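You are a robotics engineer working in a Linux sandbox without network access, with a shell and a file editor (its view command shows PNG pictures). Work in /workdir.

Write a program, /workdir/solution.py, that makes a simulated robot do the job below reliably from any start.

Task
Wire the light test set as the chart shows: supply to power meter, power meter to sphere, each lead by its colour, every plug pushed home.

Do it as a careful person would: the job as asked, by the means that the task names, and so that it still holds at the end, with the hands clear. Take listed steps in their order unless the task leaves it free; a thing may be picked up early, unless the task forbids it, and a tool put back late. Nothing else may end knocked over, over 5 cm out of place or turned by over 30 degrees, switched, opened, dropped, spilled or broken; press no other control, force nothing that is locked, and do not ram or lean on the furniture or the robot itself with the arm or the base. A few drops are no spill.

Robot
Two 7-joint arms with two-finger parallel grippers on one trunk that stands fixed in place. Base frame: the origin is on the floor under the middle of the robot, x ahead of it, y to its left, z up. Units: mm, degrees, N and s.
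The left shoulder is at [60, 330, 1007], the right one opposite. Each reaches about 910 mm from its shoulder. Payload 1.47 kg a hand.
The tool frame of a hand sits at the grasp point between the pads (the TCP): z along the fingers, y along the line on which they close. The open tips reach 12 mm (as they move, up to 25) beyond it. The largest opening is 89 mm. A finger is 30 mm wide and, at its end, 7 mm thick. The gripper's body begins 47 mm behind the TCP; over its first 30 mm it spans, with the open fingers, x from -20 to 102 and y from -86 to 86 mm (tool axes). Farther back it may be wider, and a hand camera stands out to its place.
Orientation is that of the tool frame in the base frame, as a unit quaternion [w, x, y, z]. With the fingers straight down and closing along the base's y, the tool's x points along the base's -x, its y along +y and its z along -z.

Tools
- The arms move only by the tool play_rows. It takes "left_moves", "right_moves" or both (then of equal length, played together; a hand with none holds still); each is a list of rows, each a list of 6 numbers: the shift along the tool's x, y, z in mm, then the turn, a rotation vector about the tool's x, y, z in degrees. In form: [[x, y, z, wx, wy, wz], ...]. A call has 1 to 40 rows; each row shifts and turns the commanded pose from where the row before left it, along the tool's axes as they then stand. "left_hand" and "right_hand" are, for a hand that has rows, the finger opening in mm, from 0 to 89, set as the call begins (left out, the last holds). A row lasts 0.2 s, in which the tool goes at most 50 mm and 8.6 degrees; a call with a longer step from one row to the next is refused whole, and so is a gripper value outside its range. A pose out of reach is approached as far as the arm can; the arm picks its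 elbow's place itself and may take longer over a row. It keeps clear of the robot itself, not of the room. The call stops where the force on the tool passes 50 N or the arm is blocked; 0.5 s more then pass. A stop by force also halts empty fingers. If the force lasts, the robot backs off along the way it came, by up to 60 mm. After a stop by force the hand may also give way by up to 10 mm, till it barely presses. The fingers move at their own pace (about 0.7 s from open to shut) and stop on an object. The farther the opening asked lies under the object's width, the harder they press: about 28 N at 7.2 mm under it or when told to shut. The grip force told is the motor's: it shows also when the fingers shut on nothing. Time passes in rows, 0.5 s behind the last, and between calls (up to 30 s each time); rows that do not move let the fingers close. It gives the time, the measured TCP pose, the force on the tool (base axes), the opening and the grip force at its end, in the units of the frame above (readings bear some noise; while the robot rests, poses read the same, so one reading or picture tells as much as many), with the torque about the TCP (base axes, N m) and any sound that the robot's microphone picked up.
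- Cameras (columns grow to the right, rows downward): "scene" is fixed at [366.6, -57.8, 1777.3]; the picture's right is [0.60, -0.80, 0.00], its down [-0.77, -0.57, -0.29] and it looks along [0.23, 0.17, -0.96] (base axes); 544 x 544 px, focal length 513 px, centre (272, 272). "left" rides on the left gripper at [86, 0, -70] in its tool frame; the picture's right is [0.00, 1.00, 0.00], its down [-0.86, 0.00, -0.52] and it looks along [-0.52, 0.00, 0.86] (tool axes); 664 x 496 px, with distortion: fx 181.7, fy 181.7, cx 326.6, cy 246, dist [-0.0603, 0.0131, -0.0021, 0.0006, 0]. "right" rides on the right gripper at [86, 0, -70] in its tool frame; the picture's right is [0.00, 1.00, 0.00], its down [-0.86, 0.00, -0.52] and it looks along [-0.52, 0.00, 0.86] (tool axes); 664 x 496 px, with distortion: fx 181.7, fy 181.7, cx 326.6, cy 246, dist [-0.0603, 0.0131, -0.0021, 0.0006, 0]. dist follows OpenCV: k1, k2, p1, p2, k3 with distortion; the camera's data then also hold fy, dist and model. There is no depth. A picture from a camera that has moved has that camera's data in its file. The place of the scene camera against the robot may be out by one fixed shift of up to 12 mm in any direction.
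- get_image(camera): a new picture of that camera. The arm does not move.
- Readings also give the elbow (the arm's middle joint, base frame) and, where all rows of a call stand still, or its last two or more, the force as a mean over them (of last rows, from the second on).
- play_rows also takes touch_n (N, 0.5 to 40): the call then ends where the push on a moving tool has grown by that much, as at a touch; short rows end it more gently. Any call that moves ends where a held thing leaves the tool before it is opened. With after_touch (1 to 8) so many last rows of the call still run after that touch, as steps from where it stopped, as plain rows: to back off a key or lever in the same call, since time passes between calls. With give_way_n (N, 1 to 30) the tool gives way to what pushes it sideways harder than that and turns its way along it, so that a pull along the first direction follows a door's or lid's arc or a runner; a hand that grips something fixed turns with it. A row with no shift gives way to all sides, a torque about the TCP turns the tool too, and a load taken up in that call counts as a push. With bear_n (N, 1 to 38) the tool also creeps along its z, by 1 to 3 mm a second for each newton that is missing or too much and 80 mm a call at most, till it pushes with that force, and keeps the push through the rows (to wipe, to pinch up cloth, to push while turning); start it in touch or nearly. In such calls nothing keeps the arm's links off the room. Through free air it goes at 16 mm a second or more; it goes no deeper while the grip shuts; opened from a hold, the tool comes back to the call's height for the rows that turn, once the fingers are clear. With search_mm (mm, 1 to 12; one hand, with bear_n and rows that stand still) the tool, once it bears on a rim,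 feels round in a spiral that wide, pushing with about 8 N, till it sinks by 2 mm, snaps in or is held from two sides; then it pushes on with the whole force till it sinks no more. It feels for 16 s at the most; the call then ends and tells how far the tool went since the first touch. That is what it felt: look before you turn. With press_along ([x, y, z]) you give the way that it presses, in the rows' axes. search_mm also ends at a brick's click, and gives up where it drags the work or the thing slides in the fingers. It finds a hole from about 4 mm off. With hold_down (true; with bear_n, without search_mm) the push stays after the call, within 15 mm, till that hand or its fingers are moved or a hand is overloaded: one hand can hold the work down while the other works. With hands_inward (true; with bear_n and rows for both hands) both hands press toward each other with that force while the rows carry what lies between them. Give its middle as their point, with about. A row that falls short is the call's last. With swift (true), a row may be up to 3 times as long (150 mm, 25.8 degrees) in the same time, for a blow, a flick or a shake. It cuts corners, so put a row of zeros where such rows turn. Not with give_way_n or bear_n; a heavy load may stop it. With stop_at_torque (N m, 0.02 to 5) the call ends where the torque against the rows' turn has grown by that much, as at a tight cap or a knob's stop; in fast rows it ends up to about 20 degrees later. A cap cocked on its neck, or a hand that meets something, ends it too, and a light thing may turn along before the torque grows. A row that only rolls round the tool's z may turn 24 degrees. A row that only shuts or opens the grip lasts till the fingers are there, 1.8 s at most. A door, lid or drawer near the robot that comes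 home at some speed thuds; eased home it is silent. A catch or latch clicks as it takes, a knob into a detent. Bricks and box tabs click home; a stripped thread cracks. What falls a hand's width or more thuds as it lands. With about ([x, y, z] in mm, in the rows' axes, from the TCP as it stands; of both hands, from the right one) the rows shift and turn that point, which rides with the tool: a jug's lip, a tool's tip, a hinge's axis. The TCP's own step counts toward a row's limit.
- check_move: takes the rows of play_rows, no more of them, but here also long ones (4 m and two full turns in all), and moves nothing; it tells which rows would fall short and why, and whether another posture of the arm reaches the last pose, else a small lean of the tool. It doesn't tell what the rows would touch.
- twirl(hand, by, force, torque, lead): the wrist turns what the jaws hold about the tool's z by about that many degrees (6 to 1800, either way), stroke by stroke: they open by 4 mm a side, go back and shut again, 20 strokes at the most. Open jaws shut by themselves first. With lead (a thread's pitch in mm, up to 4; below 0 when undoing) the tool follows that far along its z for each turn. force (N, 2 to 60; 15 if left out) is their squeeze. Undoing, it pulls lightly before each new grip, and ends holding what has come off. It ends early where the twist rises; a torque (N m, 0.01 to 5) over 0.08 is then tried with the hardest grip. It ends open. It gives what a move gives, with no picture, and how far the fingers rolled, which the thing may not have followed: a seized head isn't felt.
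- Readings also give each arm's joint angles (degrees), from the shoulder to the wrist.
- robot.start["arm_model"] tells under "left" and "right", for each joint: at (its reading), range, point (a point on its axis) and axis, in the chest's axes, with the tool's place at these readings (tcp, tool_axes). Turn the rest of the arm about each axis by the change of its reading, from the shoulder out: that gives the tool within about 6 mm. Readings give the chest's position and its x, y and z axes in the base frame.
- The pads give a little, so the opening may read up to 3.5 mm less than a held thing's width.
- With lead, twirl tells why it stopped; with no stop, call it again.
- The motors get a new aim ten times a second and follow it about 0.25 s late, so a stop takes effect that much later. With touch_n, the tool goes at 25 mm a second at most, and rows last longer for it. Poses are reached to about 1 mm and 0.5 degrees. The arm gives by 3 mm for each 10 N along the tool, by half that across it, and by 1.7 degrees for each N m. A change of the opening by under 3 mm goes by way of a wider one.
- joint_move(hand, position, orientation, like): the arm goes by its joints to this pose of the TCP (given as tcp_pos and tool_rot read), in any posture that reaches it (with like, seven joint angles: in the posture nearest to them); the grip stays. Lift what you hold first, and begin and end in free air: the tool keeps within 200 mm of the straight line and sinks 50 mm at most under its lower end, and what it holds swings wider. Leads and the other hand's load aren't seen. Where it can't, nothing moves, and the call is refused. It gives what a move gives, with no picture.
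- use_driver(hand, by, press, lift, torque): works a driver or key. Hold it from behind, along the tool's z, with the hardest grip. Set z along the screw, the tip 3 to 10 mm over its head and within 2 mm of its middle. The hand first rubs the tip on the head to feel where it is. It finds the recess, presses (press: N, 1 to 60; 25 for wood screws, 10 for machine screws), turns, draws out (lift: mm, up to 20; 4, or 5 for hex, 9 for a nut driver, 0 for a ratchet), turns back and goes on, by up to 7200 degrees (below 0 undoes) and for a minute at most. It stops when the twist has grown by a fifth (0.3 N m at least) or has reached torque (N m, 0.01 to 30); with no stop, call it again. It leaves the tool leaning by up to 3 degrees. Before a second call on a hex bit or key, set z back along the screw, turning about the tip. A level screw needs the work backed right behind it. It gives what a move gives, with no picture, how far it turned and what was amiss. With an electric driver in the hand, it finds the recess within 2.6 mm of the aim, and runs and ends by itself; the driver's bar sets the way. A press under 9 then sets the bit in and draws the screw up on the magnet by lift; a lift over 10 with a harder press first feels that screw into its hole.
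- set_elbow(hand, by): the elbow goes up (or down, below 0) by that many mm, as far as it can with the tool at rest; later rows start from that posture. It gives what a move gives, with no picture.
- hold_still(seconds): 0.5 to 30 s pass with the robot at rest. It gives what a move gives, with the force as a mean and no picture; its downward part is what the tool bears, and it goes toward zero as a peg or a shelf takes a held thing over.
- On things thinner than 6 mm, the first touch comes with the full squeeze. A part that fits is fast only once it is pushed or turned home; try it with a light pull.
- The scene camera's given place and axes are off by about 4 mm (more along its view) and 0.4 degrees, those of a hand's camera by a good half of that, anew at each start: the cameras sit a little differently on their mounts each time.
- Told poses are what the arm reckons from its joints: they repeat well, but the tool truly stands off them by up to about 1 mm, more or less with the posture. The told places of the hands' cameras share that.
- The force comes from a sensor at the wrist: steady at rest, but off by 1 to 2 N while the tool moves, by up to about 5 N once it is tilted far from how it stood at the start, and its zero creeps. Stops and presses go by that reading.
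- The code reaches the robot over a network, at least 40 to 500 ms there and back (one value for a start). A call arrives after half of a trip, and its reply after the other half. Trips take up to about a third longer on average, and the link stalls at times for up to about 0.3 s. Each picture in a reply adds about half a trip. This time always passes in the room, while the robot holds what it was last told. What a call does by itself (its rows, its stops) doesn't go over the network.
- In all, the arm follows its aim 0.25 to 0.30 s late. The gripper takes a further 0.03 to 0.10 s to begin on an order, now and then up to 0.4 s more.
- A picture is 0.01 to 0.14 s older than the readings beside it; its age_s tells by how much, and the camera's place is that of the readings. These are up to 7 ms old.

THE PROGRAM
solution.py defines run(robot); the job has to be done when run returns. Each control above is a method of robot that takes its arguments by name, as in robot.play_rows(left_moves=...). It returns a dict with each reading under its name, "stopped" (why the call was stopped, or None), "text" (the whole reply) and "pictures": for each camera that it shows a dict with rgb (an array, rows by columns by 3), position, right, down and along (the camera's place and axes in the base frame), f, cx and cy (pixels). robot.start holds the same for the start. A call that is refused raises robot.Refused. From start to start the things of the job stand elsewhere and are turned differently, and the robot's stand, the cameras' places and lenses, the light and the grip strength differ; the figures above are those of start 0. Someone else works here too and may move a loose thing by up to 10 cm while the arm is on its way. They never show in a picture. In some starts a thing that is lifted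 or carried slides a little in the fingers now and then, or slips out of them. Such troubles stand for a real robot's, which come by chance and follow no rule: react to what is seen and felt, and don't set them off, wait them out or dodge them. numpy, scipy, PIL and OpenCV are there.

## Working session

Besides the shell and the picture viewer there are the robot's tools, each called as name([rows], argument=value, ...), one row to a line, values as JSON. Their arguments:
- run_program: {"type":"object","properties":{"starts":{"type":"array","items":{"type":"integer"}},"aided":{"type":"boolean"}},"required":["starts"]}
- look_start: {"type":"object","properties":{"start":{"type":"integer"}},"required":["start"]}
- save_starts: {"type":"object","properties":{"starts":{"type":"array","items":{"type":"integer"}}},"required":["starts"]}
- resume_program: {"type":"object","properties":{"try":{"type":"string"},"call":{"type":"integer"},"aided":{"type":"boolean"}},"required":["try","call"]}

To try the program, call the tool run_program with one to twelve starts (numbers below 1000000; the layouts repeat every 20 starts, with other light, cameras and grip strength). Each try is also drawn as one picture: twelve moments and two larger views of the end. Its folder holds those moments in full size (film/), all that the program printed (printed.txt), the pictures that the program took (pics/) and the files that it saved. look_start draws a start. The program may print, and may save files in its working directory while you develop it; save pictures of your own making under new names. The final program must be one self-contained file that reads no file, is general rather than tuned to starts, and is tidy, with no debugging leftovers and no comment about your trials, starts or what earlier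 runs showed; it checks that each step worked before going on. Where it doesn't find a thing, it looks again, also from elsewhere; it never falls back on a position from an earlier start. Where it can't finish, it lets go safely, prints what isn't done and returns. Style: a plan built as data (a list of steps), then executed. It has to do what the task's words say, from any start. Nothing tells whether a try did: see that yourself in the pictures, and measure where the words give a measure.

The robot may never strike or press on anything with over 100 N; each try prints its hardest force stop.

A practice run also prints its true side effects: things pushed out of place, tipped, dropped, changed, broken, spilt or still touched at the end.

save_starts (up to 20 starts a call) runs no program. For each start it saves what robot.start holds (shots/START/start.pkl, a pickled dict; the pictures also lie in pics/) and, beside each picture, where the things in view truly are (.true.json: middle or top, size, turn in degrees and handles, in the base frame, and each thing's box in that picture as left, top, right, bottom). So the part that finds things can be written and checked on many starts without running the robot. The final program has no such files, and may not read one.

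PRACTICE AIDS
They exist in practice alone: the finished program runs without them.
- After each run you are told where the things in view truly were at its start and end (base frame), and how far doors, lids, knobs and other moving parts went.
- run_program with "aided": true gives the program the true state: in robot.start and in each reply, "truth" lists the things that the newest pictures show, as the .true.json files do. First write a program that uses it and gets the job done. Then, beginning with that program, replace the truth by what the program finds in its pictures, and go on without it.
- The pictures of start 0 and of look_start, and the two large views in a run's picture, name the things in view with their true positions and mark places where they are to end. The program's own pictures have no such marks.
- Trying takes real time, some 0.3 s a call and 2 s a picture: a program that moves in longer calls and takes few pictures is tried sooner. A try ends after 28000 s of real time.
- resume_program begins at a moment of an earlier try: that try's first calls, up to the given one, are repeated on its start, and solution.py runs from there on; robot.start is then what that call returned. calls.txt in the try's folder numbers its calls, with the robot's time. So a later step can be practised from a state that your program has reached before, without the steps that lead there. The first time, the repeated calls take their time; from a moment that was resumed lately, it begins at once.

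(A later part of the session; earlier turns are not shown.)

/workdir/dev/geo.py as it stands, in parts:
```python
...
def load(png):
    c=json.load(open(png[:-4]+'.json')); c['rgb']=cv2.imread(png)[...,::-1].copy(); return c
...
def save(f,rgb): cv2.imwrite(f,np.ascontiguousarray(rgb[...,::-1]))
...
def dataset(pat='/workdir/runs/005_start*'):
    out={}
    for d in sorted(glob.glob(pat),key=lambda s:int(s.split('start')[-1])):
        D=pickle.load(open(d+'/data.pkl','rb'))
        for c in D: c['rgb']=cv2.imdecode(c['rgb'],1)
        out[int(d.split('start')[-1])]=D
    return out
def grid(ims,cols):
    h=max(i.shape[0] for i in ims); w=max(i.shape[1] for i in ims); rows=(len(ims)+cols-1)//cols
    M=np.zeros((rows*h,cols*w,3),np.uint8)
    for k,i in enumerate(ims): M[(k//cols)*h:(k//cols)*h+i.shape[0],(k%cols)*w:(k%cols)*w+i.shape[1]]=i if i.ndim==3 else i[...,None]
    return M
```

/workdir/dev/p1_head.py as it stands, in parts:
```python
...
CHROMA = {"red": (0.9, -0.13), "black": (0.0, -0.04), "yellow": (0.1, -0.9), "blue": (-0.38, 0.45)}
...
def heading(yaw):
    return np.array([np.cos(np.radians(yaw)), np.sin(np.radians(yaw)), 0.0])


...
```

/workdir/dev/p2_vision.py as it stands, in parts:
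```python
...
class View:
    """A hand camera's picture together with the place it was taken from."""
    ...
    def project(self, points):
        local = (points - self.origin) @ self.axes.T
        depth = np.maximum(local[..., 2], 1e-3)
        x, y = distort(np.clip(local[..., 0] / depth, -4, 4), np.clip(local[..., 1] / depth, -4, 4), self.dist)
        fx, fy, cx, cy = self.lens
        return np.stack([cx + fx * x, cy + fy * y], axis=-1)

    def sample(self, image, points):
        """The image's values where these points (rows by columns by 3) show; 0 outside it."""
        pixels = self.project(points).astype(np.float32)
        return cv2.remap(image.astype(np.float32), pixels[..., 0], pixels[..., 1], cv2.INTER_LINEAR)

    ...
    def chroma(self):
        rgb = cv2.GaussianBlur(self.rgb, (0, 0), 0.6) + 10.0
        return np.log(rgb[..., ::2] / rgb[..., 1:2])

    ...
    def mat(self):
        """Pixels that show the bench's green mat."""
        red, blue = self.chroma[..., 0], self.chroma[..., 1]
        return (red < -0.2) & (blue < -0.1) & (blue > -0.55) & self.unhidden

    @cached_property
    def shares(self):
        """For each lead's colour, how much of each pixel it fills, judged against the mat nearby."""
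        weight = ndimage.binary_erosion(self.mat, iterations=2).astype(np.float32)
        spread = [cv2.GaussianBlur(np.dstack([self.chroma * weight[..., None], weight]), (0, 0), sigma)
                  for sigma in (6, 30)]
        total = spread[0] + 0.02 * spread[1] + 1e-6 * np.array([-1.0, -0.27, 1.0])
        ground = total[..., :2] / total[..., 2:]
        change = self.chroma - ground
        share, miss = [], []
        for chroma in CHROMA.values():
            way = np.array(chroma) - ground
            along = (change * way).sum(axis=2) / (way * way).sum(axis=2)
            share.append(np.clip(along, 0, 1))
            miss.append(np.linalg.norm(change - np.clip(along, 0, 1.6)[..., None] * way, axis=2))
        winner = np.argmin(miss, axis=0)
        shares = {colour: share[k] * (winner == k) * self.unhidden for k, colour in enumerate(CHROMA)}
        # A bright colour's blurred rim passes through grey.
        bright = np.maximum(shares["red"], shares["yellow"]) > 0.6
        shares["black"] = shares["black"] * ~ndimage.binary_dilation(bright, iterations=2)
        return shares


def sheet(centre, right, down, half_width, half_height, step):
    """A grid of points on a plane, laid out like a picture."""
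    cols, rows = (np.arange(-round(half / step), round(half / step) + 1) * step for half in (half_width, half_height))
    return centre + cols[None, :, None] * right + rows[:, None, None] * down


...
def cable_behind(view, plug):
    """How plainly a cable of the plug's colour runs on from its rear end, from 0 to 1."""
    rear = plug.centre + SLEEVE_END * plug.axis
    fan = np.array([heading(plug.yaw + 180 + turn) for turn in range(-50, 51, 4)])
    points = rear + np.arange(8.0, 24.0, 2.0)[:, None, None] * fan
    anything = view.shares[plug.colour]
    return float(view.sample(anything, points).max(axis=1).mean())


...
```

```bash
cd /workdir/dev; cat t_vision.py geo.py kin.py explib.py mont.py; cat ../solution.py | tail -80
```

```text
from geo import dataset, save, grid
import time, sys
exec(open('p1_head.py').read()+open('p2_vision.py').read())
np.set_printoptions(precision=1,suppress=True,linewidth=200)
D=dataset(); E={}
for s in D:
    t=time.time()
    V=[View(c) for c in D[s] if c['tag']=='survey']
    P=find_panel(V)
    print(s,P,[ (len(spot_sockets(v)[0])) for v in V],[find_panel([v]) for v in V],round(time.time()-t,1))
    for k,c in enumerate(D[s]):
        v=View(c)
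        for col in CHROMA:
            F=find_plugs(v,col,P,740)
            T=[t for t in c['truth'] if t['name']==col+' plug']
            for p in F:
                e=[(np.array(t['centre'])-3*heading(t['yaw']+90),t['yaw']+90) for t in T]
                m=[x for x in e if np.linalg.norm(x[0]-p.centre)<15]
                if not m: print('  false',k,c['tag'],p,np.linalg.norm((p.centre-v.origin)[:2])); continue
                d=p.centre-m[0][0]; r=np.linalg.norm((p.centre-v.origin)[:2])/(v.origin[2]-747)
                E.setdefault((c['tag'],r<1.1),[]).append([d@p.axis,d@heading(p.yaw+90),wrap(p.yaw-m[0][1]),p.misfit*100])
                if abs(wrap(p.yaw-m[0][1]))>8: print('  yaw',k,c['tag'],p,m[0][1],round(r,2))
            for t in T:
                q=np.array(t['centre']); r=np.linalg.norm((q-v.origin)[:2])/(v.origin[2]-747); uv=v.project(q)
                if r<1.1 and 25<uv[1]<240 and not any(np.linalg.norm(q-p.centre)<15 for p in F): print('  miss',k,c['tag'],col,q,uv)
for k,v in E.items():
    v=np.array(v); v=v[np.abs(v[:,2])<90]; print(k,len(v),'mean',v.mean(0),'std',v.std(0),'max',np.abs(v).max(0))
import numpy as np, cv2, json, pickle
def project(c,P):
    P=np.asarray(P,float); d=P-np.asarray(c['position'])
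    z=d@np.asarray(c['along']); z=np.where(z>1e-6,z,np.nan)
    x=d@np.asarray(c['right'])/z; y=d@np.asarray(c['down'])/z
    if c.get('dist') is not None:
        k1,k2,p1,p2,k3=c['dist']; r2=x*x+y*y; g=1+k1*r2+k2*r2*r2+k3*r2**3
        x,y=x*g+2*p1*x*y+p2*(r2+2*x*x), y*g+p1*(r2+2*y*y)+2*p2*x*y
    return np.stack([c['cx']+c['f']*x,c['cy']+c.get('fy',c['f'])*y],-1)
def ray(c,uv):
    uv=np.asarray(uv,float)
    xd=(uv[...,0]-c['cx'])/c['f']; yd=(uv[...,1]-c['cy'])/c.get('fy',c['f'])
    x,y=xd.copy(),yd.copy()
    if c.get('dist') is not None:
        k1,k2,p1,p2,k3=c['dist']
        for _ in range(30):
            r2=x*x+y*y; g=1+k1*r2+k2*r2*r2+k3*r2**3
            x,y=(xd-2*p1*x*y-p2*(r2+2*x*x))/g,(yd-p1*(r2+2*y*y)-2*p2*x*y)/g
    d=x[...,None]*np.asarray(c['right'])+y[...,None]*np.asarray(c['down'])+np.asarray(c['along'])
    return d/np.linalg.norm(d,axis=-1,keepdims=True)
def onz(c,uv,z):
    d=ray(c,uv); p=np.asarray(c['position']); return p+d*((z-p[2])/d[...,2])[...,None]
def onplane(c,uv,o,n):
    d=ray(c,uv); p=np.asarray(c['position']); return p+d*(((o-p)@n)/(d@n))[...,None]
def rect(c,o,u,v,w,h,s=1.0,img=None):
    j,i=np.meshgrid(np.arange(w),np.arange(h))
    P=np.asarray(o,float)+j[...,None]*s*np.asarray(u,float)+i[...,None]*s*np.asarray(v,float)
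    uv=np.nan_to_num(project(c,P),nan=-10).astype(np.float32)
    return cv2.remap(c['rgb'] if img is None else img,uv[...,0],uv[...,1],cv2.INTER_CUBIC)
def load(png):
    c=json.load(open(png[:-4]+'.json')); c['rgb']=cv2.imread(png)[...,::-1].copy(); return c
def start(i): return pickle.load(open(f'/workdir/shots/{i}/start.pkl','rb'))
def save(f,rgb): cv2.imwrite(f,np.ascontiguousarray(rgb[...,::-1]))
import glob
def dataset(pat='/workdir/runs/005_start*'):
    out={}
    for d in sorted(glob.glob(pat),key=lambda s:int(s.split('start')[-1])):
        D=pickle.load(open(d+'/data.pkl','rb'))
        for c in D: c['rgb']=cv2.imdecode(c['rgb'],1)
        out[int(d.split('start')[-1])]=D
    return out
def grid(ims,cols):
    h=max(i.shape[0] for i in ims); w=max(i.shape[1] for i in ims); rows=(len(ims)+cols-1)//cols
    M=np.zeros((rows*h,cols*w,3),np.uint8)
    for k,i in enumerate(ims): M[(k//cols)*h:(k//cols)*h+i.shape[0],(k%cols)*w:(k%cols)*w+i.shape[1]]=i if i.ndim==3 else i[...,None]
    return M
import numpy as np
from scipy.spatial.transform import Rotation as Rot
def tool(yaw,tilt):
    return Rot.from_euler('yz',[-tilt,yaw],degrees=True).as_matrix()@np.diag([-1.,1,-1])
def rotm(a,t):
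    K=np.array([[0,-a[2],a[1]],[a[2],0,-a[0]],[-a[1],a[0],0]])
    return np.eye(3)+np.sin(t)*K+(1-np.cos(t))*K@K
class Kin:
    def __init__(s,start,h):
        m=start['arm_model'][h]; C=np.array(start['chest axes']).T; o=np.array(start['chest position'])
        s.at=np.array(m['at']); s.lo,s.hi=np.array(m['range']).T
        s.pt=np.array(m['point'])@C.T+o; s.ax=np.array(m['axis'])@C.T; s.ax/=np.linalg.norm(s.ax,axis=1)[:,None]
        s.tcp=C@m['tcp']+o; s.R=C@np.array(m['tool_axes']).T
    def fk(s,q):
        R=np.eye(3); t=np.zeros(3); P=[];A=[]
        for p,a,d in zip(s.pt,s.ax,np.radians(q-s.at)):
            P.append(R@p+t);A.append(R@a)
            M=rotm(a,d); t=R@(p-M@p)+t; R=R@M
        return R@s.tcp+t,R@s.R,np.array(P),np.array(A)
    def ik(s,p,R,q,it=60,null=None):
        q=np.array(q,float)
        for k in range(it):
            tp,tR,P,A=s.fk(q)
            e=np.r_[(p-tp)/300,Rot.from_matrix(R@tR.T).as_rotvec()]
            J=np.vstack([np.cross(A,tp-P).T/300,A.T])
            if null is not None:
                J=np.vstack([J,np.eye(7)[6]]); e=np.r_[e,np.radians(null-q[6])]
            dq=np.degrees(J.T@np.linalg.solve(J@J.T+1e-4*np.eye(len(e)),e))
            m=np.abs(dq).max()
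            q+=dq*min(1,15/max(m,1e-9)); q=np.clip(q,s.lo,s.hi)
            if m<0.01: break
        return q,np.linalg.norm(e)*300,P
import numpy as np, cv2, pickle, time
from scipy.spatial.transform import Rotation as Rot
np.set_printoptions(precision=2,suppress=True,linewidth=200)
def tool(yaw,tilt):
    return (Rot.from_euler('z',yaw,degrees=True)*Rot.from_euler('y',-tilt,degrees=True)).as_matrix()@np.diag([-1.,1,-1])
class Bot:
    def __init__(s,robot):
        s.r=robot; s.last=robot.start; s.cmd={}; s.n=0
        for h in ('left','right'): s.cmd[h]=s.pose(h)
    def pose(s,h):
        q=s.last[h+'_tool_rot']
        return np.array(s.last[h+'_tcp_pos'],float),Rot.from_quat([*q[1:],q[0]]).as_matrix()
    def rows(s,h,p,R,step=40,ang=8):
        p0,R0=s.cmd[h]; rv=Rot.from_matrix(R0.T@R).as_rotvec()
        n=max(1,int(np.ceil(max(np.linalg.norm(p-p0)/step,np.degrees(np.linalg.norm(rv))/ang))))
        return [[*((R0@Rot.from_rotvec(rv*k/n).as_matrix()).T@(p-p0)/n),*np.degrees(rv/n)] for k in range(n)]
    def go(s,h,p,R=None,w=None,step=40,still=0,**kw):
        p=np.array(p,float); R=s.cmd[h][1] if R is None else R
        rows=[[float(v) for v in r] for r in s.rows(h,p,R,step)]+[[0]*6]*still
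        a={h+'_moves':rows}
        if w is not None: a[h+'_hand']=w
        t=time.time()
        s.last=s.r.play_rows(**a,**kw)
        P,Q=s.pose(h)
        print('go',h,p,'->',P,'err',P-p,np.degrees(Rot.from_matrix(Q@R.T).as_rotvec()),'F',s.last[h+'_contact_force'],'T',s.last[h+'_ft_torque'],'w',s.last[h+'_gripper_width'],s.last[h+'_finger_force'],'stop',s.last['stopped'],'pics',list(s.last.get('pictures',{})),'t',s.last['time_s'],'J',s.last[h+'_joint angles'])
        s.cmd[h]=(P,Q) if s.last['stopped'] else (p,R)
        return s.last
    def pic(s,c):
        r=s.r.get_image(camera=c); return r['pictures'][c]
import sys, cv2, numpy as np
def mont(files, out, cols, scale=1.0, crop=None):
    ims=[]
    for f in files:
        im=cv2.imread(f)
        if crop: im=im[crop[1]:crop[3],crop[0]:crop[2]]
        im=cv2.resize(im,None,fx=scale,fy=scale,interpolation=cv2.INTER_CUBIC if scale>1 else cv2.INTER_AREA)
        cv2.putText(im,f[-32:],(2,12),0,0.4,(0,255,255),1)
        ims.append(im)
    h=max(i.shape[0] for i in ims); w=max(i.shape[1] for i in ims)
    rows=(len(ims)+cols-1)//cols
    M=np.zeros((rows*h,cols*w,3),np.uint8)
    for k,i in enumerate(ims):
        M[(k//cols)*h:(k//cols)*h+i.shape[0],(k%cols)*w:(k%cols)*w+i.shape[1]]=i
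    cv2.imwrite(out,M)
if __name__=='__main__':
    mont(sys.argv[4:],sys.argv[1],int(sys.argv[2]),float(sys.argv[3]))
import numpy as np, cv2, pickle, time
from scipy.spatial.transform import Rotation as Rot
np.set_printoptions(precision=2,suppress=True,linewidth=200)
def tool(yaw,tilt):
    return (Rot.from_euler('z',yaw,degrees=True)*Rot.from_euler('y',-tilt,degrees=True)).as_matrix()@np.diag([-1.,1,-1])
class Bot:
    def __init__(s,robot):
        s.r=robot; s.last=robot.start; s.cmd={}; s.n=0
        for h in ('left','right'): s.cmd[h]=s.pose(h)
    def pose(s,h):
        q=s.last[h+'_tool_rot']
        return np.array(s.last[h+'_tcp_pos'],float),Rot.from_quat([*q[1:],q[0]]).as_matrix()
    def rows(s,h,p,R,step=40,ang=8):
        p0,R0=s.cmd[h]; rv=Rot.from_matrix(R0.T@R).as_rotvec()
        n=max(1,int(np.ceil(max(np.linalg.norm(p-p0)/step,np.degrees(np.linalg.norm(rv))/ang))))
        return [[*((R0@Rot.from_rotvec(rv*k/n).as_matrix()).T@(p-p0)/n),*np.degrees(rv/n)] for k in range(n)]
    def go(s,h,p,R=None,w=None,step=40,still=0,**kw):
        p=np.array(p,float); R=s.cmd[h][1] if R is None else R
        rows=[[float(v) for v in r] for r in s.rows(h,p,R,step)]+[[0]*6]*still
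        a={h+'_moves':rows}
        if w is not None: a[h+'_hand']=w
        t=time.time()
        s.last=s.r.play_rows(**a,**kw)
        P,Q=s.pose(h)
        print('go',h,p,'->',P,'err',P-p,np.degrees(Rot.from_matrix(Q@R.T).as_rotvec()),'F',s.last[h+'_contact_force'],'T',s.last[h+'_ft_torque'],'w',s.last[h+'_gripper_width'],s.last[h+'_finger_force'],'stop',s.last['stopped'],'pics',list(s.last.get('pictures',{})),'t',s.last['time_s'],'J',s.last[h+'_joint angles'])
        s.cmd[h]=(P,Q) if s.last['stopped'] else (p,R)
        return s.last
    def pic(s,c):
        r=s.r.get_image(camera=c); return r['pictures'][c]
def run(robot):
    b=Bot(robot); data=[]
    def pic(h,tag):
        r=robot.get_image(camera=h); c=dict(r['pictures'][h]); c['tag']=tag; c['truth']=r['truth']; c['hand']=h; c['tcp']=b.pose(h); c['w']=b.last[h+'_gripper_width']
        c['rgb']=cv2.imencode('.png',c['rgb'])[1]; data.append(c)
    plugs=[t for t in robot.start['truth'] if 'plug' in t['name']]
    ym=np.mean([t['centre'][1] for t in plugs]); xm=np.mean([t['centre'][0] for t in plugs])
    b.go('right',[400,-400,1000],tool(0,0))
    for h,sg in (('left',1),('right',-1)):
        b.go(h,[470,sg*150,950],tool(0,30),still=2); pic(h,'survey')
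        b.go(h,[xm+40,ym+sg*150,900],tool(0,0),still=2); pic(h,'top')
        for t in [t for t in plugs if sg*(t['centre'][1]-ym)>0][1:3]:
            yaw=t['yaw']+90; R=tool(yaw,10); c=np.array(t['centre'])
            b.go(h,c-R[:,2]*23+[0,0,55]-8*np.array([np.cos(np.radians(yaw)),np.sin(np.radians(yaw)),0]),R,w=28,still=2); pic(h,'hover')
        b.go(h,[400,sg*400,1000],tool(0,0),w=89)
    pickle.dump(data,open('data.pkl','wb'))
```

View /workdir/start0/pics/000_scene.png

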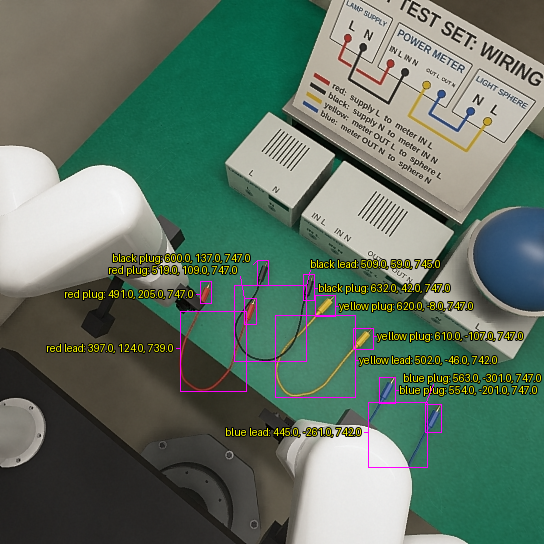

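```bash
cd /workdir/dev; nproc; free -g; time python t_vision.py 2>&1 | grep -v "^[0-9]"
```

```text
2
               total        used        free      shared  buff/cache   available
Mem:               3           0           3           0           0           3
Swap:              0           0           0
  miss 0 survey black [600. 137. 747.] [318.7 201.9]
  miss 1 top black [600. 137. 747.] [329.  203.4]
  false 4 survey Plug(colour='yellow', centre=array([602.2, -10.7, 747. ]), yaw=np.float64(-4.802144889581314), misfit=0.22620466311788381) 278.9400988626358
  miss 5 top black [632.  42. 747.] [475.3 226.3]
  yaw 6 hover Plug(colour='black', centre=array([504.4,  91.3, 747. ]), yaw=np.float64(-7.1133494698099184), misfit=0.11747740457899936) -21.0 1.62
  miss 0 survey black [498. 150. 747.] [326.9 145.8]
  miss 1 top black [498. 150. 747.] [275.7 216.4]
  miss 4 survey black [493.   2. 747.] [445.5 143.7]
  miss 5 top black [493.   2. 747.] [521.5 179.3]
  yaw 7 hover Plug(colour='black', centre=array([494.6,  10.2, 747. ]), yaw=np.float64(35.99971614918749), misfit=0.29121107531660634) 2.0 2.25
  false 4 survey Plug(colour='red', centre=array([543.2, 129.4, 747. ]), yaw=np.float64(-5.386301259449283), misfit=0.22528660382531085) 334.927009425891
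  false 4 survey Plug(colour='yellow', centre=array([542.4,   2.1, 747. ]), yaw=np.float64(-6.041639609180493), misfit=0.21418711351965064) 238.13577125483258
  yaw 6 hover Plug(colour='red', centre=array([587.9, 226.5, 747. ]), yaw=np.float64(-113.08589389377607), misfit=0.20290363230266506) -12.0 2.58
  yaw 2 hover Plug(colour='black', centre=array([529. , -93.9, 747. ]), yaw=np.float64(-168.6857258848521), misfit=0.1657021214052847) 2.0 1.14
  miss 4 survey black [535.  14. 747.] [436.4 172.9]
  miss 4 survey black [538. -86. 747.] [369.1 173.3]
  yaw 6 hover Plug(colour='black', centre=array([662.1, 190.5, 747. ]), yaw=np.float64(-46.7190963252354), misfit=0.2647890566172257) -23.0 2.12
  miss 0 survey black [595.  97. 747.] [296.  199.4]
  miss 5 top black [546.  10. 747.] [495.5 196.4]
  yaw 6 hover Plug(colour='black', centre=array([604.8,  97.4, 747. ]), yaw=np.float64(-8.039196642418005), misfit=0.26856026760512486) -29.0 2.56
  yaw 7 hover Plug(colour='yellow', centre=array([611.1, -63.6, 747. ]), yaw=np.float64(-129.8030278874179), misfit=0.14418282585908407) -29.0 2.61
  yaw 6 hover Plug(colour='black', centre=array([515.2,  69.6, 747. ]), yaw=np.float64(-5.851760493287657), misfit=0.14593776579181605) -16.0 1.58
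('survey', np.True_) 58 mean [-0.6 -1.1 -0.1  6.7] std [2.7 2.  1.  6.5] max [ 6.9  5.1  4.4 28.6]
('survey', np.False_) 52 mean [-0.1 -1.5 -0.1 10.2] std [3.6 3.  2.3 7. ] max [ 9.9  9.1  7.  29.5]
('top', np.True_) 99 mean [-0.5 -1.   0.1  7.1] std [2.1 2.2 0.9 7. ] max [ 5.8  7.2  4.3 28.8]
('top', np.False_) 23 mean [-2.1 -2.   0.3 10.6] std [3.8 3.9 2.3 8.3] max [12.4 10.1  5.5 29.8]
('hover', np.False_) 69 mean [ 0.6 -0.6  0.1  9.1] std [4.1 3.9 6.3 8.3] max [12.5 14.3 34.  29.6]
('hover', np.True_) 88 mean [ 0.3 -0.9  0.2  5.4] std [3.4 2.  1.  6.1] max [12.8  6.1  6.2 29.4]
real	1m29.014s
user	1m29.056s
sys	0m2.792s
```

```bash
cd /workdir/dev; cat > t_black.py <<'E'
from geo import dataset, save, grid
exec(open('p1_head.py').read()+open('p2_vision.py').read())
np.set_printoptions(precision=2,suppress=True,linewidth=200)
D=dataset(); ims=[]
for s in D:
    for k in (1,5):
        c=D[s][k]; v=View(c)
        for t in c['truth']:
            if t['name']!='black plug': continue
            q=np.array(t['centre']); r=np.linalg.norm((q-v.origin)[:2])/(v.origin[2]-747); uv=v.project(q)
            if r<1.1 and 25<uv[1]<240:
                pts=sheet(q,heading(-90),heading(180),40,40,0.6)
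                a=np.dstack([v.sample(v.rgb[...,i],pts) for i in range(3)])
                b=v.sample(v.shares['black'],pts)*255
                ims+=[np.clip(a*1.6,0,255).astype(np.uint8),b.astype(np.uint8)]
                m=a[60:74,62:72].reshape(-1,3).mean(0); g=a[5:20,5:20].reshape(-1,3).mean(0)
                print(s,k,m,g,np.log((m[::2]+10)/(m[1]+10)),np.log((g[::2]+10)/(g[1]+10)))
save('m1.png',grid(ims,10))
E
python t_black.py
```

```text
0 1 [39.85 40.04 35.58] [ 48.27 160.93 120.54] [-0.   -0.09] [-1.08 -0.27]
0 1 [104.13 100.39  93.57] [ 45.11 172.1  127.87] [ 0.03 -0.06] [-1.2  -0.28]
0 5 [66.82 66.16 61.18] [ 19.59 143.52 105.36] [ 0.01 -0.07] [-1.65 -0.29]
8 1 [68.2  74.96 76.26] [ 33.04 127.34 103.44] [-0.08  0.02] [-1.16 -0.19]
8 1 [71.01 79.91 80.92] [ 73.66 166.34 140.59] [-0.1   0.01] [-0.75 -0.16]
8 5 [51.23 53.99 53.25] [ 20.3  120.34  93.69] [-0.04 -0.01] [-1.46 -0.23]
9 1 [99.96 92.91 86.8 ] [ 45.29 152.15 112.8 ] [ 0.07 -0.06] [-1.08 -0.28]
9 1 [75.21 68.06 62.94] [ 34.9  141.58 104.13] [ 0.09 -0.07] [-1.22 -0.28]
9 5 [70.12 84.83 78.13] [ 30.99 144.64 113.08] [-0.17 -0.07] [-1.33 -0.23]
10 1 [114.35 110.9  107.31] [ 48.47 119.19  92.22] [ 0.03 -0.03] [-0.79 -0.23]
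10 1 [96.98 93.19 88.9 ] [ 65.84 156.54 121.51] [ 0.04 -0.04] [-0.79 -0.24]
10 5 [69.74 82.26 71.38] [ 34.19 160.79 118.5 ] [-0.15 -0.13] [-1.35 -0.28]
10 5 [74.99 84.62 74.  ] [ 39.31 152.58 112.01] [-0.11 -0.12] [-1.19 -0.29]
13 1 [96.54 91.54 87.48] [ 32.93 107.35  80.84] [ 0.05 -0.04] [-1.01 -0.26]
13 1 [73.59 69.6  65.88] [ 47.52 141.32 107.83] [ 0.05 -0.05] [-0.97 -0.25]
13 5 [68.43 87.01 74.5 ] [ 33.97 148.01 109.14] [-0.21 -0.14] [-1.28 -0.28]
14 1 [90.54 88.91 84.38] [ 48.07 140.6  108.21] [ 0.02 -0.05] [-0.95 -0.24]
14 1 [61.87 62.88 57.58] [ 87.62 172.11 135.81] [-0.01 -0.08] [-0.62 -0.22]
14 5 [84.84 81.47 74.25] [ 37.69 169.23 123.34] [ 0.04 -0.08] [-1.32 -0.3 ]
16 1 [55.49 55.77 53.61] [ 31.4  121.96  94.93] [-0.   -0.03] [-1.16 -0.23]
16 1 [92.78 91.56 89.36] [ 45.43 130.19 102.02] [ 0.01 -0.02] [-0.93 -0.22]
16 5 [85.03 81.29 77.49] [ 29.73 165.91 123.24] [ 0.04 -0.04] [-1.49 -0.28]
17 1 [88.25 87.47 82.46] [ 41.9  164.76 125.38] [ 0.01 -0.05] [-1.21 -0.26]
17 1 [93.91 91.18 86.18] [ 61.93 158.27 122.34] [ 0.03 -0.05] [-0.85 -0.24]
17 5 [74.71 73.23 67.44] [ 32.47 163.67 120.81] [ 0.02 -0.07] [-1.41 -0.28]
18 1 [86.4  88.12 88.13] [ 23.91 106.86  84.11] [-0.02  0.  ] [-1.24 -0.22]
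18 1 [76.17 77.97 78.25] [ 91.34 179.85 151.04] [-0.02  0.  ] [-0.63 -0.16]
18 5 [84.14 84.36 80.72] [ 38.78 181.11 138.62] [-0.   -0.04] [-1.37 -0.25]
19 1 [68.53 70.77 69.91] [ 35.42 159.75 126.49] [-0.03 -0.01] [-1.32 -0.22]
19 1 [75.94 78.08 77.04] [ 45.73 156.37 125.32] [-0.02 -0.01] [-1.09 -0.21]
19 5 [58.14 71.64 70.99] [ 22.44 147.43 118.46] [-0.18 -0.01] [-1.58 -0.2 ]
```

View /workdir/dev/m1.png

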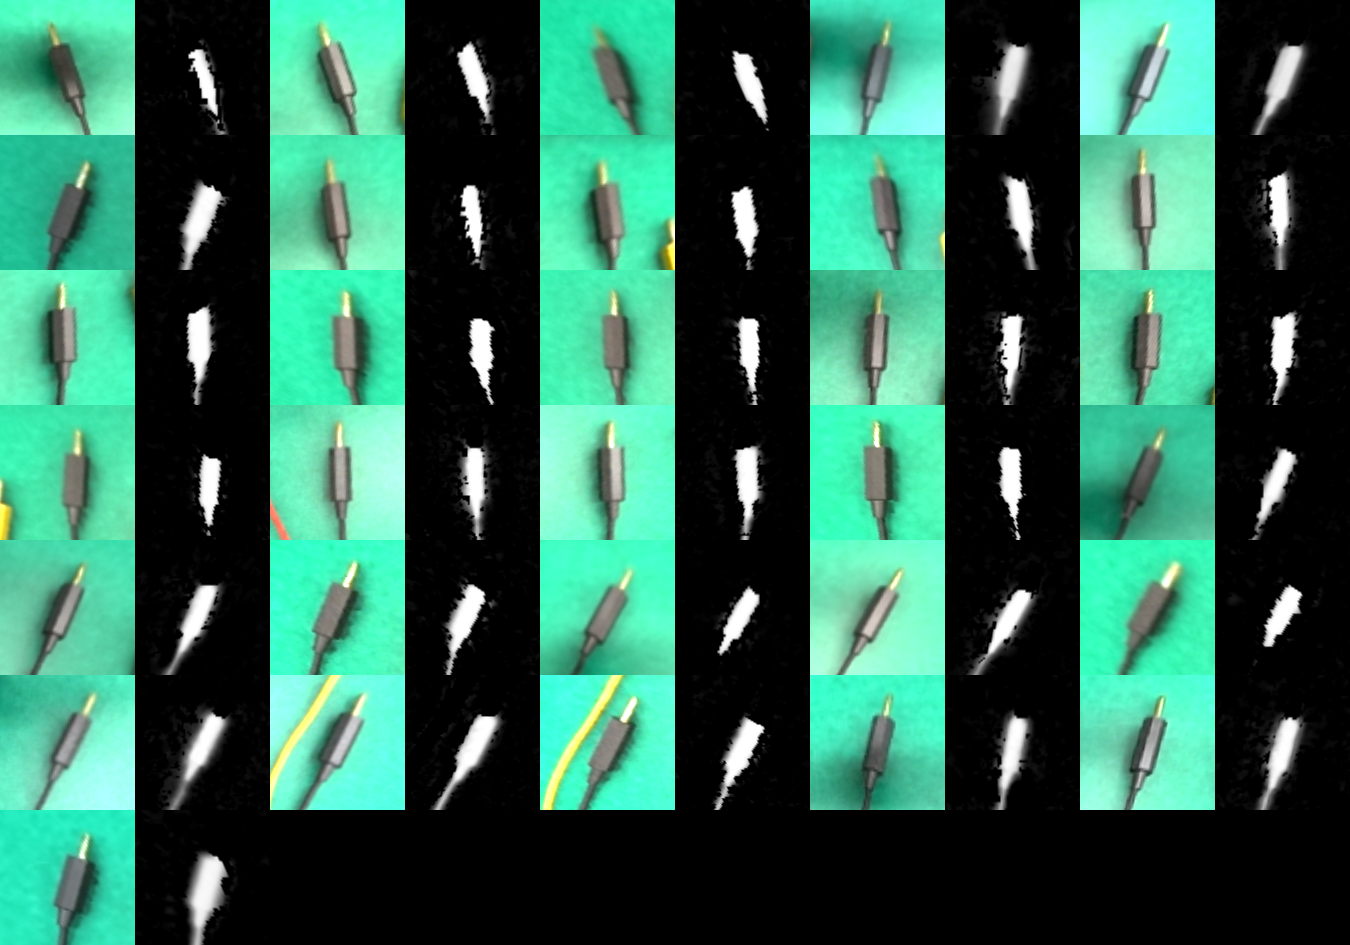

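```bash
cd /workdir/dev; python - <<'E'
s=open('p2_vision.py').read()
a=s.index("        change = self.chroma - ground\n"); b=s.index("def sheet(")
s=s[:a]+'''        red, blue = self.chroma[..., 0], self.chroma[..., 1]
        cores = {"red": (red > 0.3) & (blue > -0.5), "yellow": (red > -0.35) & (blue < -0.5), "blue": blue > 0.17}
        # A bright colour's blurred rim passes through grey.
        rims = ndimage.binary_dilation(cores["red"] | cores["yellow"] | cores["blue"], iterations=3)
        cores["black"] = (red > -0.35) & ~rims
        nearest = np.argmin([cv2.distanceTransform((~core).astype(np.uint8), cv2.DIST_L2, 3)
                             for core in cores.values()], axis=0)
        shares = {}
        for k, colour in enumerate(cores):
            way = np.array(CHROMA[colour]) - ground
            along = ((self.chroma - ground) * way).sum(axis=2) / (way * way).sum(axis=2)
            shares[colour] = np.clip(along, 0, 1) * (nearest == k) * self.unhidden
        return shares


'''+s[b:]
s=s.replace('''    anything = view.shares[plug.colour]
    return float(view.sample(anything, points).max(axis=1).mean())''','''    return float(view.sample(view.shares[plug.colour], points).max(axis=1).mean())''')
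open('p2_vision.py','w').write(s)
E
sed -i 's/E.setdefault((c\[.tag.\],r<1.1),\[\])/E.setdefault((c["tag"],r<1.1,col),[])/' t_vision.py; sed -i 's/for k,v in E.items():/for k,v in sorted(E.items()):/' t_vision.py
time python t_vision.py 2>&1 | grep -v "^[0-9]" | grep -v False_
```

```text
  false 4 survey Plug(colour='yellow', centre=array([601.9, -10.8, 747. ]), yaw=np.float64(-5.159701055989672), misfit=0.22269034427181228) 278.6236267146832
  yaw 7 hover Plug(colour='black', centre=array([491.7,  -2.3, 747. ]), yaw=np.float64(14.909929684621261), misfit=0.058096712101732124) 2.0 2.15
  false 4 survey Plug(colour='red', centre=array([542.3, 129.5, 747. ]), yaw=np.float64(-5.431728793317234), misfit=0.2300433557470507) 334.5218345739391
  false 4 survey Plug(colour='yellow', centre=array([543.4,   1.9, 747. ]), yaw=np.float64(-6.296953619026226), misfit=0.21140108572670377) 238.77814261436527
  yaw 6 hover Plug(colour='red', centre=array([588.2, 226.6, 747. ]), yaw=np.float64(63.491445288098845), misfit=0.20773645175733174) -12.0 2.58
  yaw 7 hover Plug(colour='black', centre=array([590.8,  47.2, 747. ]), yaw=np.float64(16.76359184554883), misfit=0.08003870901364776) -3.0 2.47
  yaw 2 hover Plug(colour='black', centre=array([533.6, -92.4, 747. ]), yaw=np.float64(-167.31219004932518), misfit=0.16101870022514778) 2.0 1.13
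  yaw 6 hover Plug(colour='black', centre=array([536. , -81.3, 747. ]), yaw=np.float64(12.437695961385316), misfit=0.07072326643644343) 2.0 1.59
  false 6 hover Plug(colour='black', centre=array([537.4, -33.3, 747. ]), yaw=np.float64(-121.4957221075649), misfit=0.2725255698340432) 226.6069756053127
  yaw 7 hover Plug(colour='yellow', centre=array([612. , -63.4, 747. ]), yaw=np.float64(50.014123105343685), misfit=0.18577987013618297) -29.0 2.61
('hover', np.True_, 'black') 18 mean [ 1.7 -0.  -0.4  5.8] std [2.7 1.6 0.8 2. ] max [6.1 3.2 2.4 9.6]
('hover', np.True_, 'blue') 26 mean [ 0.1 -1.5 -0.1  3.6] std [2.3 1.5 1.  1.5] max [4.4 4.8 3.  8.3]
('hover', np.True_, 'red') 26 mean [-0.9  0.5  0.3  2.6] std [1.9 1.8 0.5 2.8] max [ 5.   4.8  1.4 12.9]
('hover', np.True_, 'yellow') 22 mean [-1.6 -2.1  0.2  2.9] std [1.9 1.9 0.4 0.8] max [5.4 6.1 1.1 5.2]
('survey', np.True_, 'black') 17 mean [ 1.9 -1.   0.1  6.1] std [3.  2.1 1.  1.2] max [8.2 4.9 2.2 8.7]
('survey', np.True_, 'blue') 14 mean [ 0.5 -1.5 -0.3  3. ] std [2.5 1.4 0.5 1.1] max [6.  3.5 1.2 5.9]
('survey', np.True_, 'red') 14 mean [-1.   0.5  0.2  2.8] std [2.3 2.  0.5 1.1] max [4.6 4.4 1.4 4.9]
('survey', np.True_, 'yellow') 19 mean [-1.4 -1.7 -0.1  6.1] std [2.1 1.8 0.7 3.7] max [ 6.1  4.8  1.6 18.7]
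('top', np.True_, 'black') 33 mean [ 0.5 -1.5  0.2  5.7] std [2.3 2.5 1.  1.3] max [5.3 7.6 2.2 8.4]
('top', np.True_, 'blue') 20 mean [-0.1 -1.  -0.3  2.3] std [1.7 2.  0.5 0.7] max [2.7 3.9 1.2 3.7]
('top', np.True_, 'red') 20 mean [-0.6  0.3  0.4  2.7] std [1.7 2.1 0.5 0.7] max [4.3 5.  1.6 3.8]
('top', np.True_, 'yellow') 32 mean [-0.7 -1.6 -0.1  4.7] std [2.4 2.2 0.6 1.8] max [ 5.4  7.2  1.3 10.2]
real	1m31.279s
user	1m29.623s
sys	0m3.710s
```

```bash
cd /workdir/dev; ls ../runs/003_start4/pics ../runs/004_start4/pics | head -60; cat > t_f.py <<'E'
from geo import *
D=dataset(); ims=[]
for s in list(D)[:6]:
    for k in (2,6):
        c=D[s][k]
        ims.append(cv2.resize(c['rgb'][130:370,217:437],None,fx=1.5,fy=1.5,interpolation=cv2.INTER_CUBIC))
save('m1.png',grid(ims,4))
E
python t_f.py
```

```text
../runs/003_start4/pics:
024_left.json
024_left.png
026_left.json
026_left.png
030_left.json
030_left.png
033_left.json
033_left.png
037_left.json
037_left.png
041_left.json
041_left.png
044_left.json
044_left.png
048_left.json
048_left.png
050_left.json
050_left.png

../runs/004_start4/pics:
023_left.json
023_left.png
028_left.json
028_left.png
042_left.json
042_left.png
062_left.json
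062_left.png
```

View /workdir/dev/m1.png

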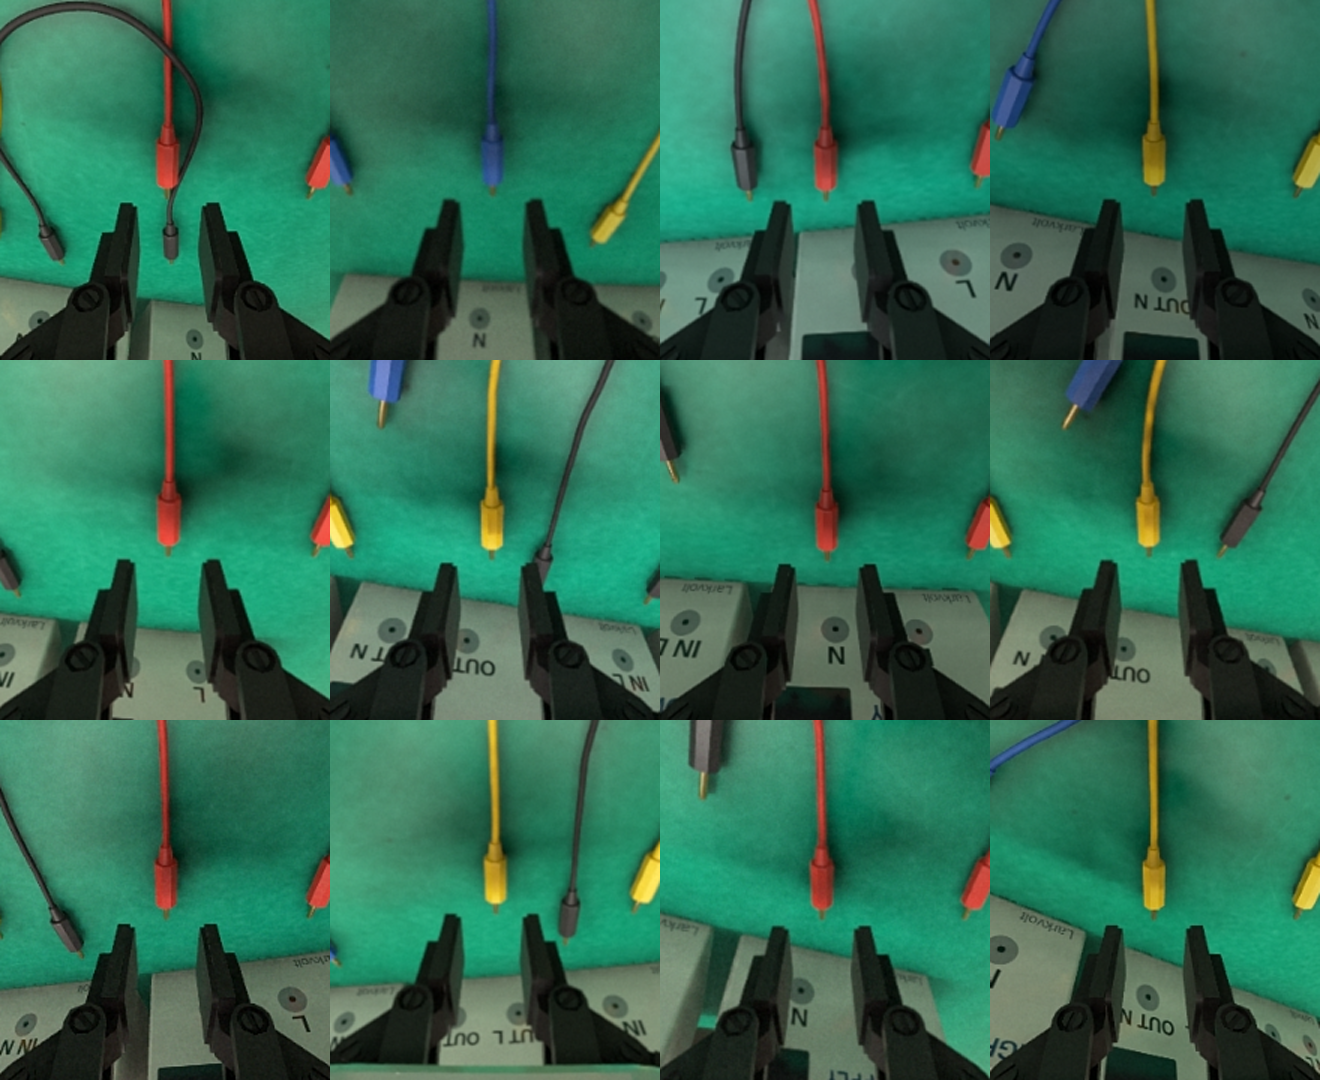

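```bash
cd /workdir/dev; cat > t_f.py <<'E'
from geo import *
import glob
ims=[]
for f in sorted(glob.glob('../runs/003_start4/pics/*.png'))+sorted(glob.glob('../runs/004_start4/pics/*.png'))[:3]:
    c=load(f); print(f,c['position'],c['along'])
    ims.append(cv2.resize(c['rgb'][200:360,267:387],None,fx=2.75,fy=2.75,interpolation=cv2.INTER_CUBIC))
save('m1.png',grid(ims,4))
E
python t_f.py; grep -n "" ../runs/003_start4/calls.txt | sed -n 14,52p | cut -c1-150
```

```text
../runs/003_start4/pics/024_left.png [538.5, 258.0, 846.8] [0.7235, -0.0012, -0.6903]
../runs/003_start4/pics/026_left.png [563.3, 258.5, 846.8] [0.7237, -0.0014, -0.6902]
../runs/003_start4/pics/030_left.png [573.6, 265.0, 846.7] [0.7232, -0.0016, -0.6906]
../runs/003_start4/pics/033_left.png [578.6, 261.3, 847.0] [0.7222, -0.0028, -0.6916]
../runs/003_start4/pics/037_left.png [579.1, 260.5, 847.0] [0.7219, 0.0018, -0.6921]
../runs/003_start4/pics/041_left.png [574.9, 259.9, 846.2] [0.7215, 0.0025, -0.6924]
../runs/003_start4/pics/044_left.png [574.8, 259.1, 846.4] [0.7209, 0.0044, -0.6931]
../runs/003_start4/pics/048_left.png [574.1, 257.2, 846.8] [0.718, -0.0033, -0.6961]
../runs/003_start4/pics/050_left.png [576.1, 257.0, 847.2] [0.7021, 0.0019, -0.7121]
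../runs/004_start4/pics/023_left.png [563.6, 264.3, 848.6] [0.722, -0.0008, -0.6919]
../runs/004_start4/pics/028_left.png [588.0, 259.8, 852.5] [0.6963, 0.0068, -0.7177]
../runs/004_start4/pics/042_left.png [595.1, 259.8, 854.0] [0.6741, 0.0086, -0.7385]
14:14 15.0 s play_rows
15:15 15.1 s get_image
16:16 15.2 s get_image
17:17 16.4 s play_rows
18:18 18.6 s play_rows
19:19 19.8 s play_rows
20:20 19.9 s get_image
21:21 21.1 s play_rows
22:22 21.2 s get_image
23:23 22.4 s play_rows
24:24 25.4 s play_rows
25:25 25.5 s get_image
26:26 26.8 s play_rows
27:27 29.3 s play_rows
28:28 29.4 s get_image
29:29 30.8 s play_rows
30:30 33.6 s play_rows
31:31 33.7 s get_image
32:32 34.9 s play_rows
33:33 37.1 s play_rows
34:34 37.1 s get_image
35:35 38.4 s play_rows
36:36 40.6 s play_rows
37:37 40.6 s get_image
38:38 41.9 s play_rows
39:39 43.9 s play_rows
40:40 43.9 s get_image
41:41 47.0 s play_rows
42:42 47.0 s get_image
```

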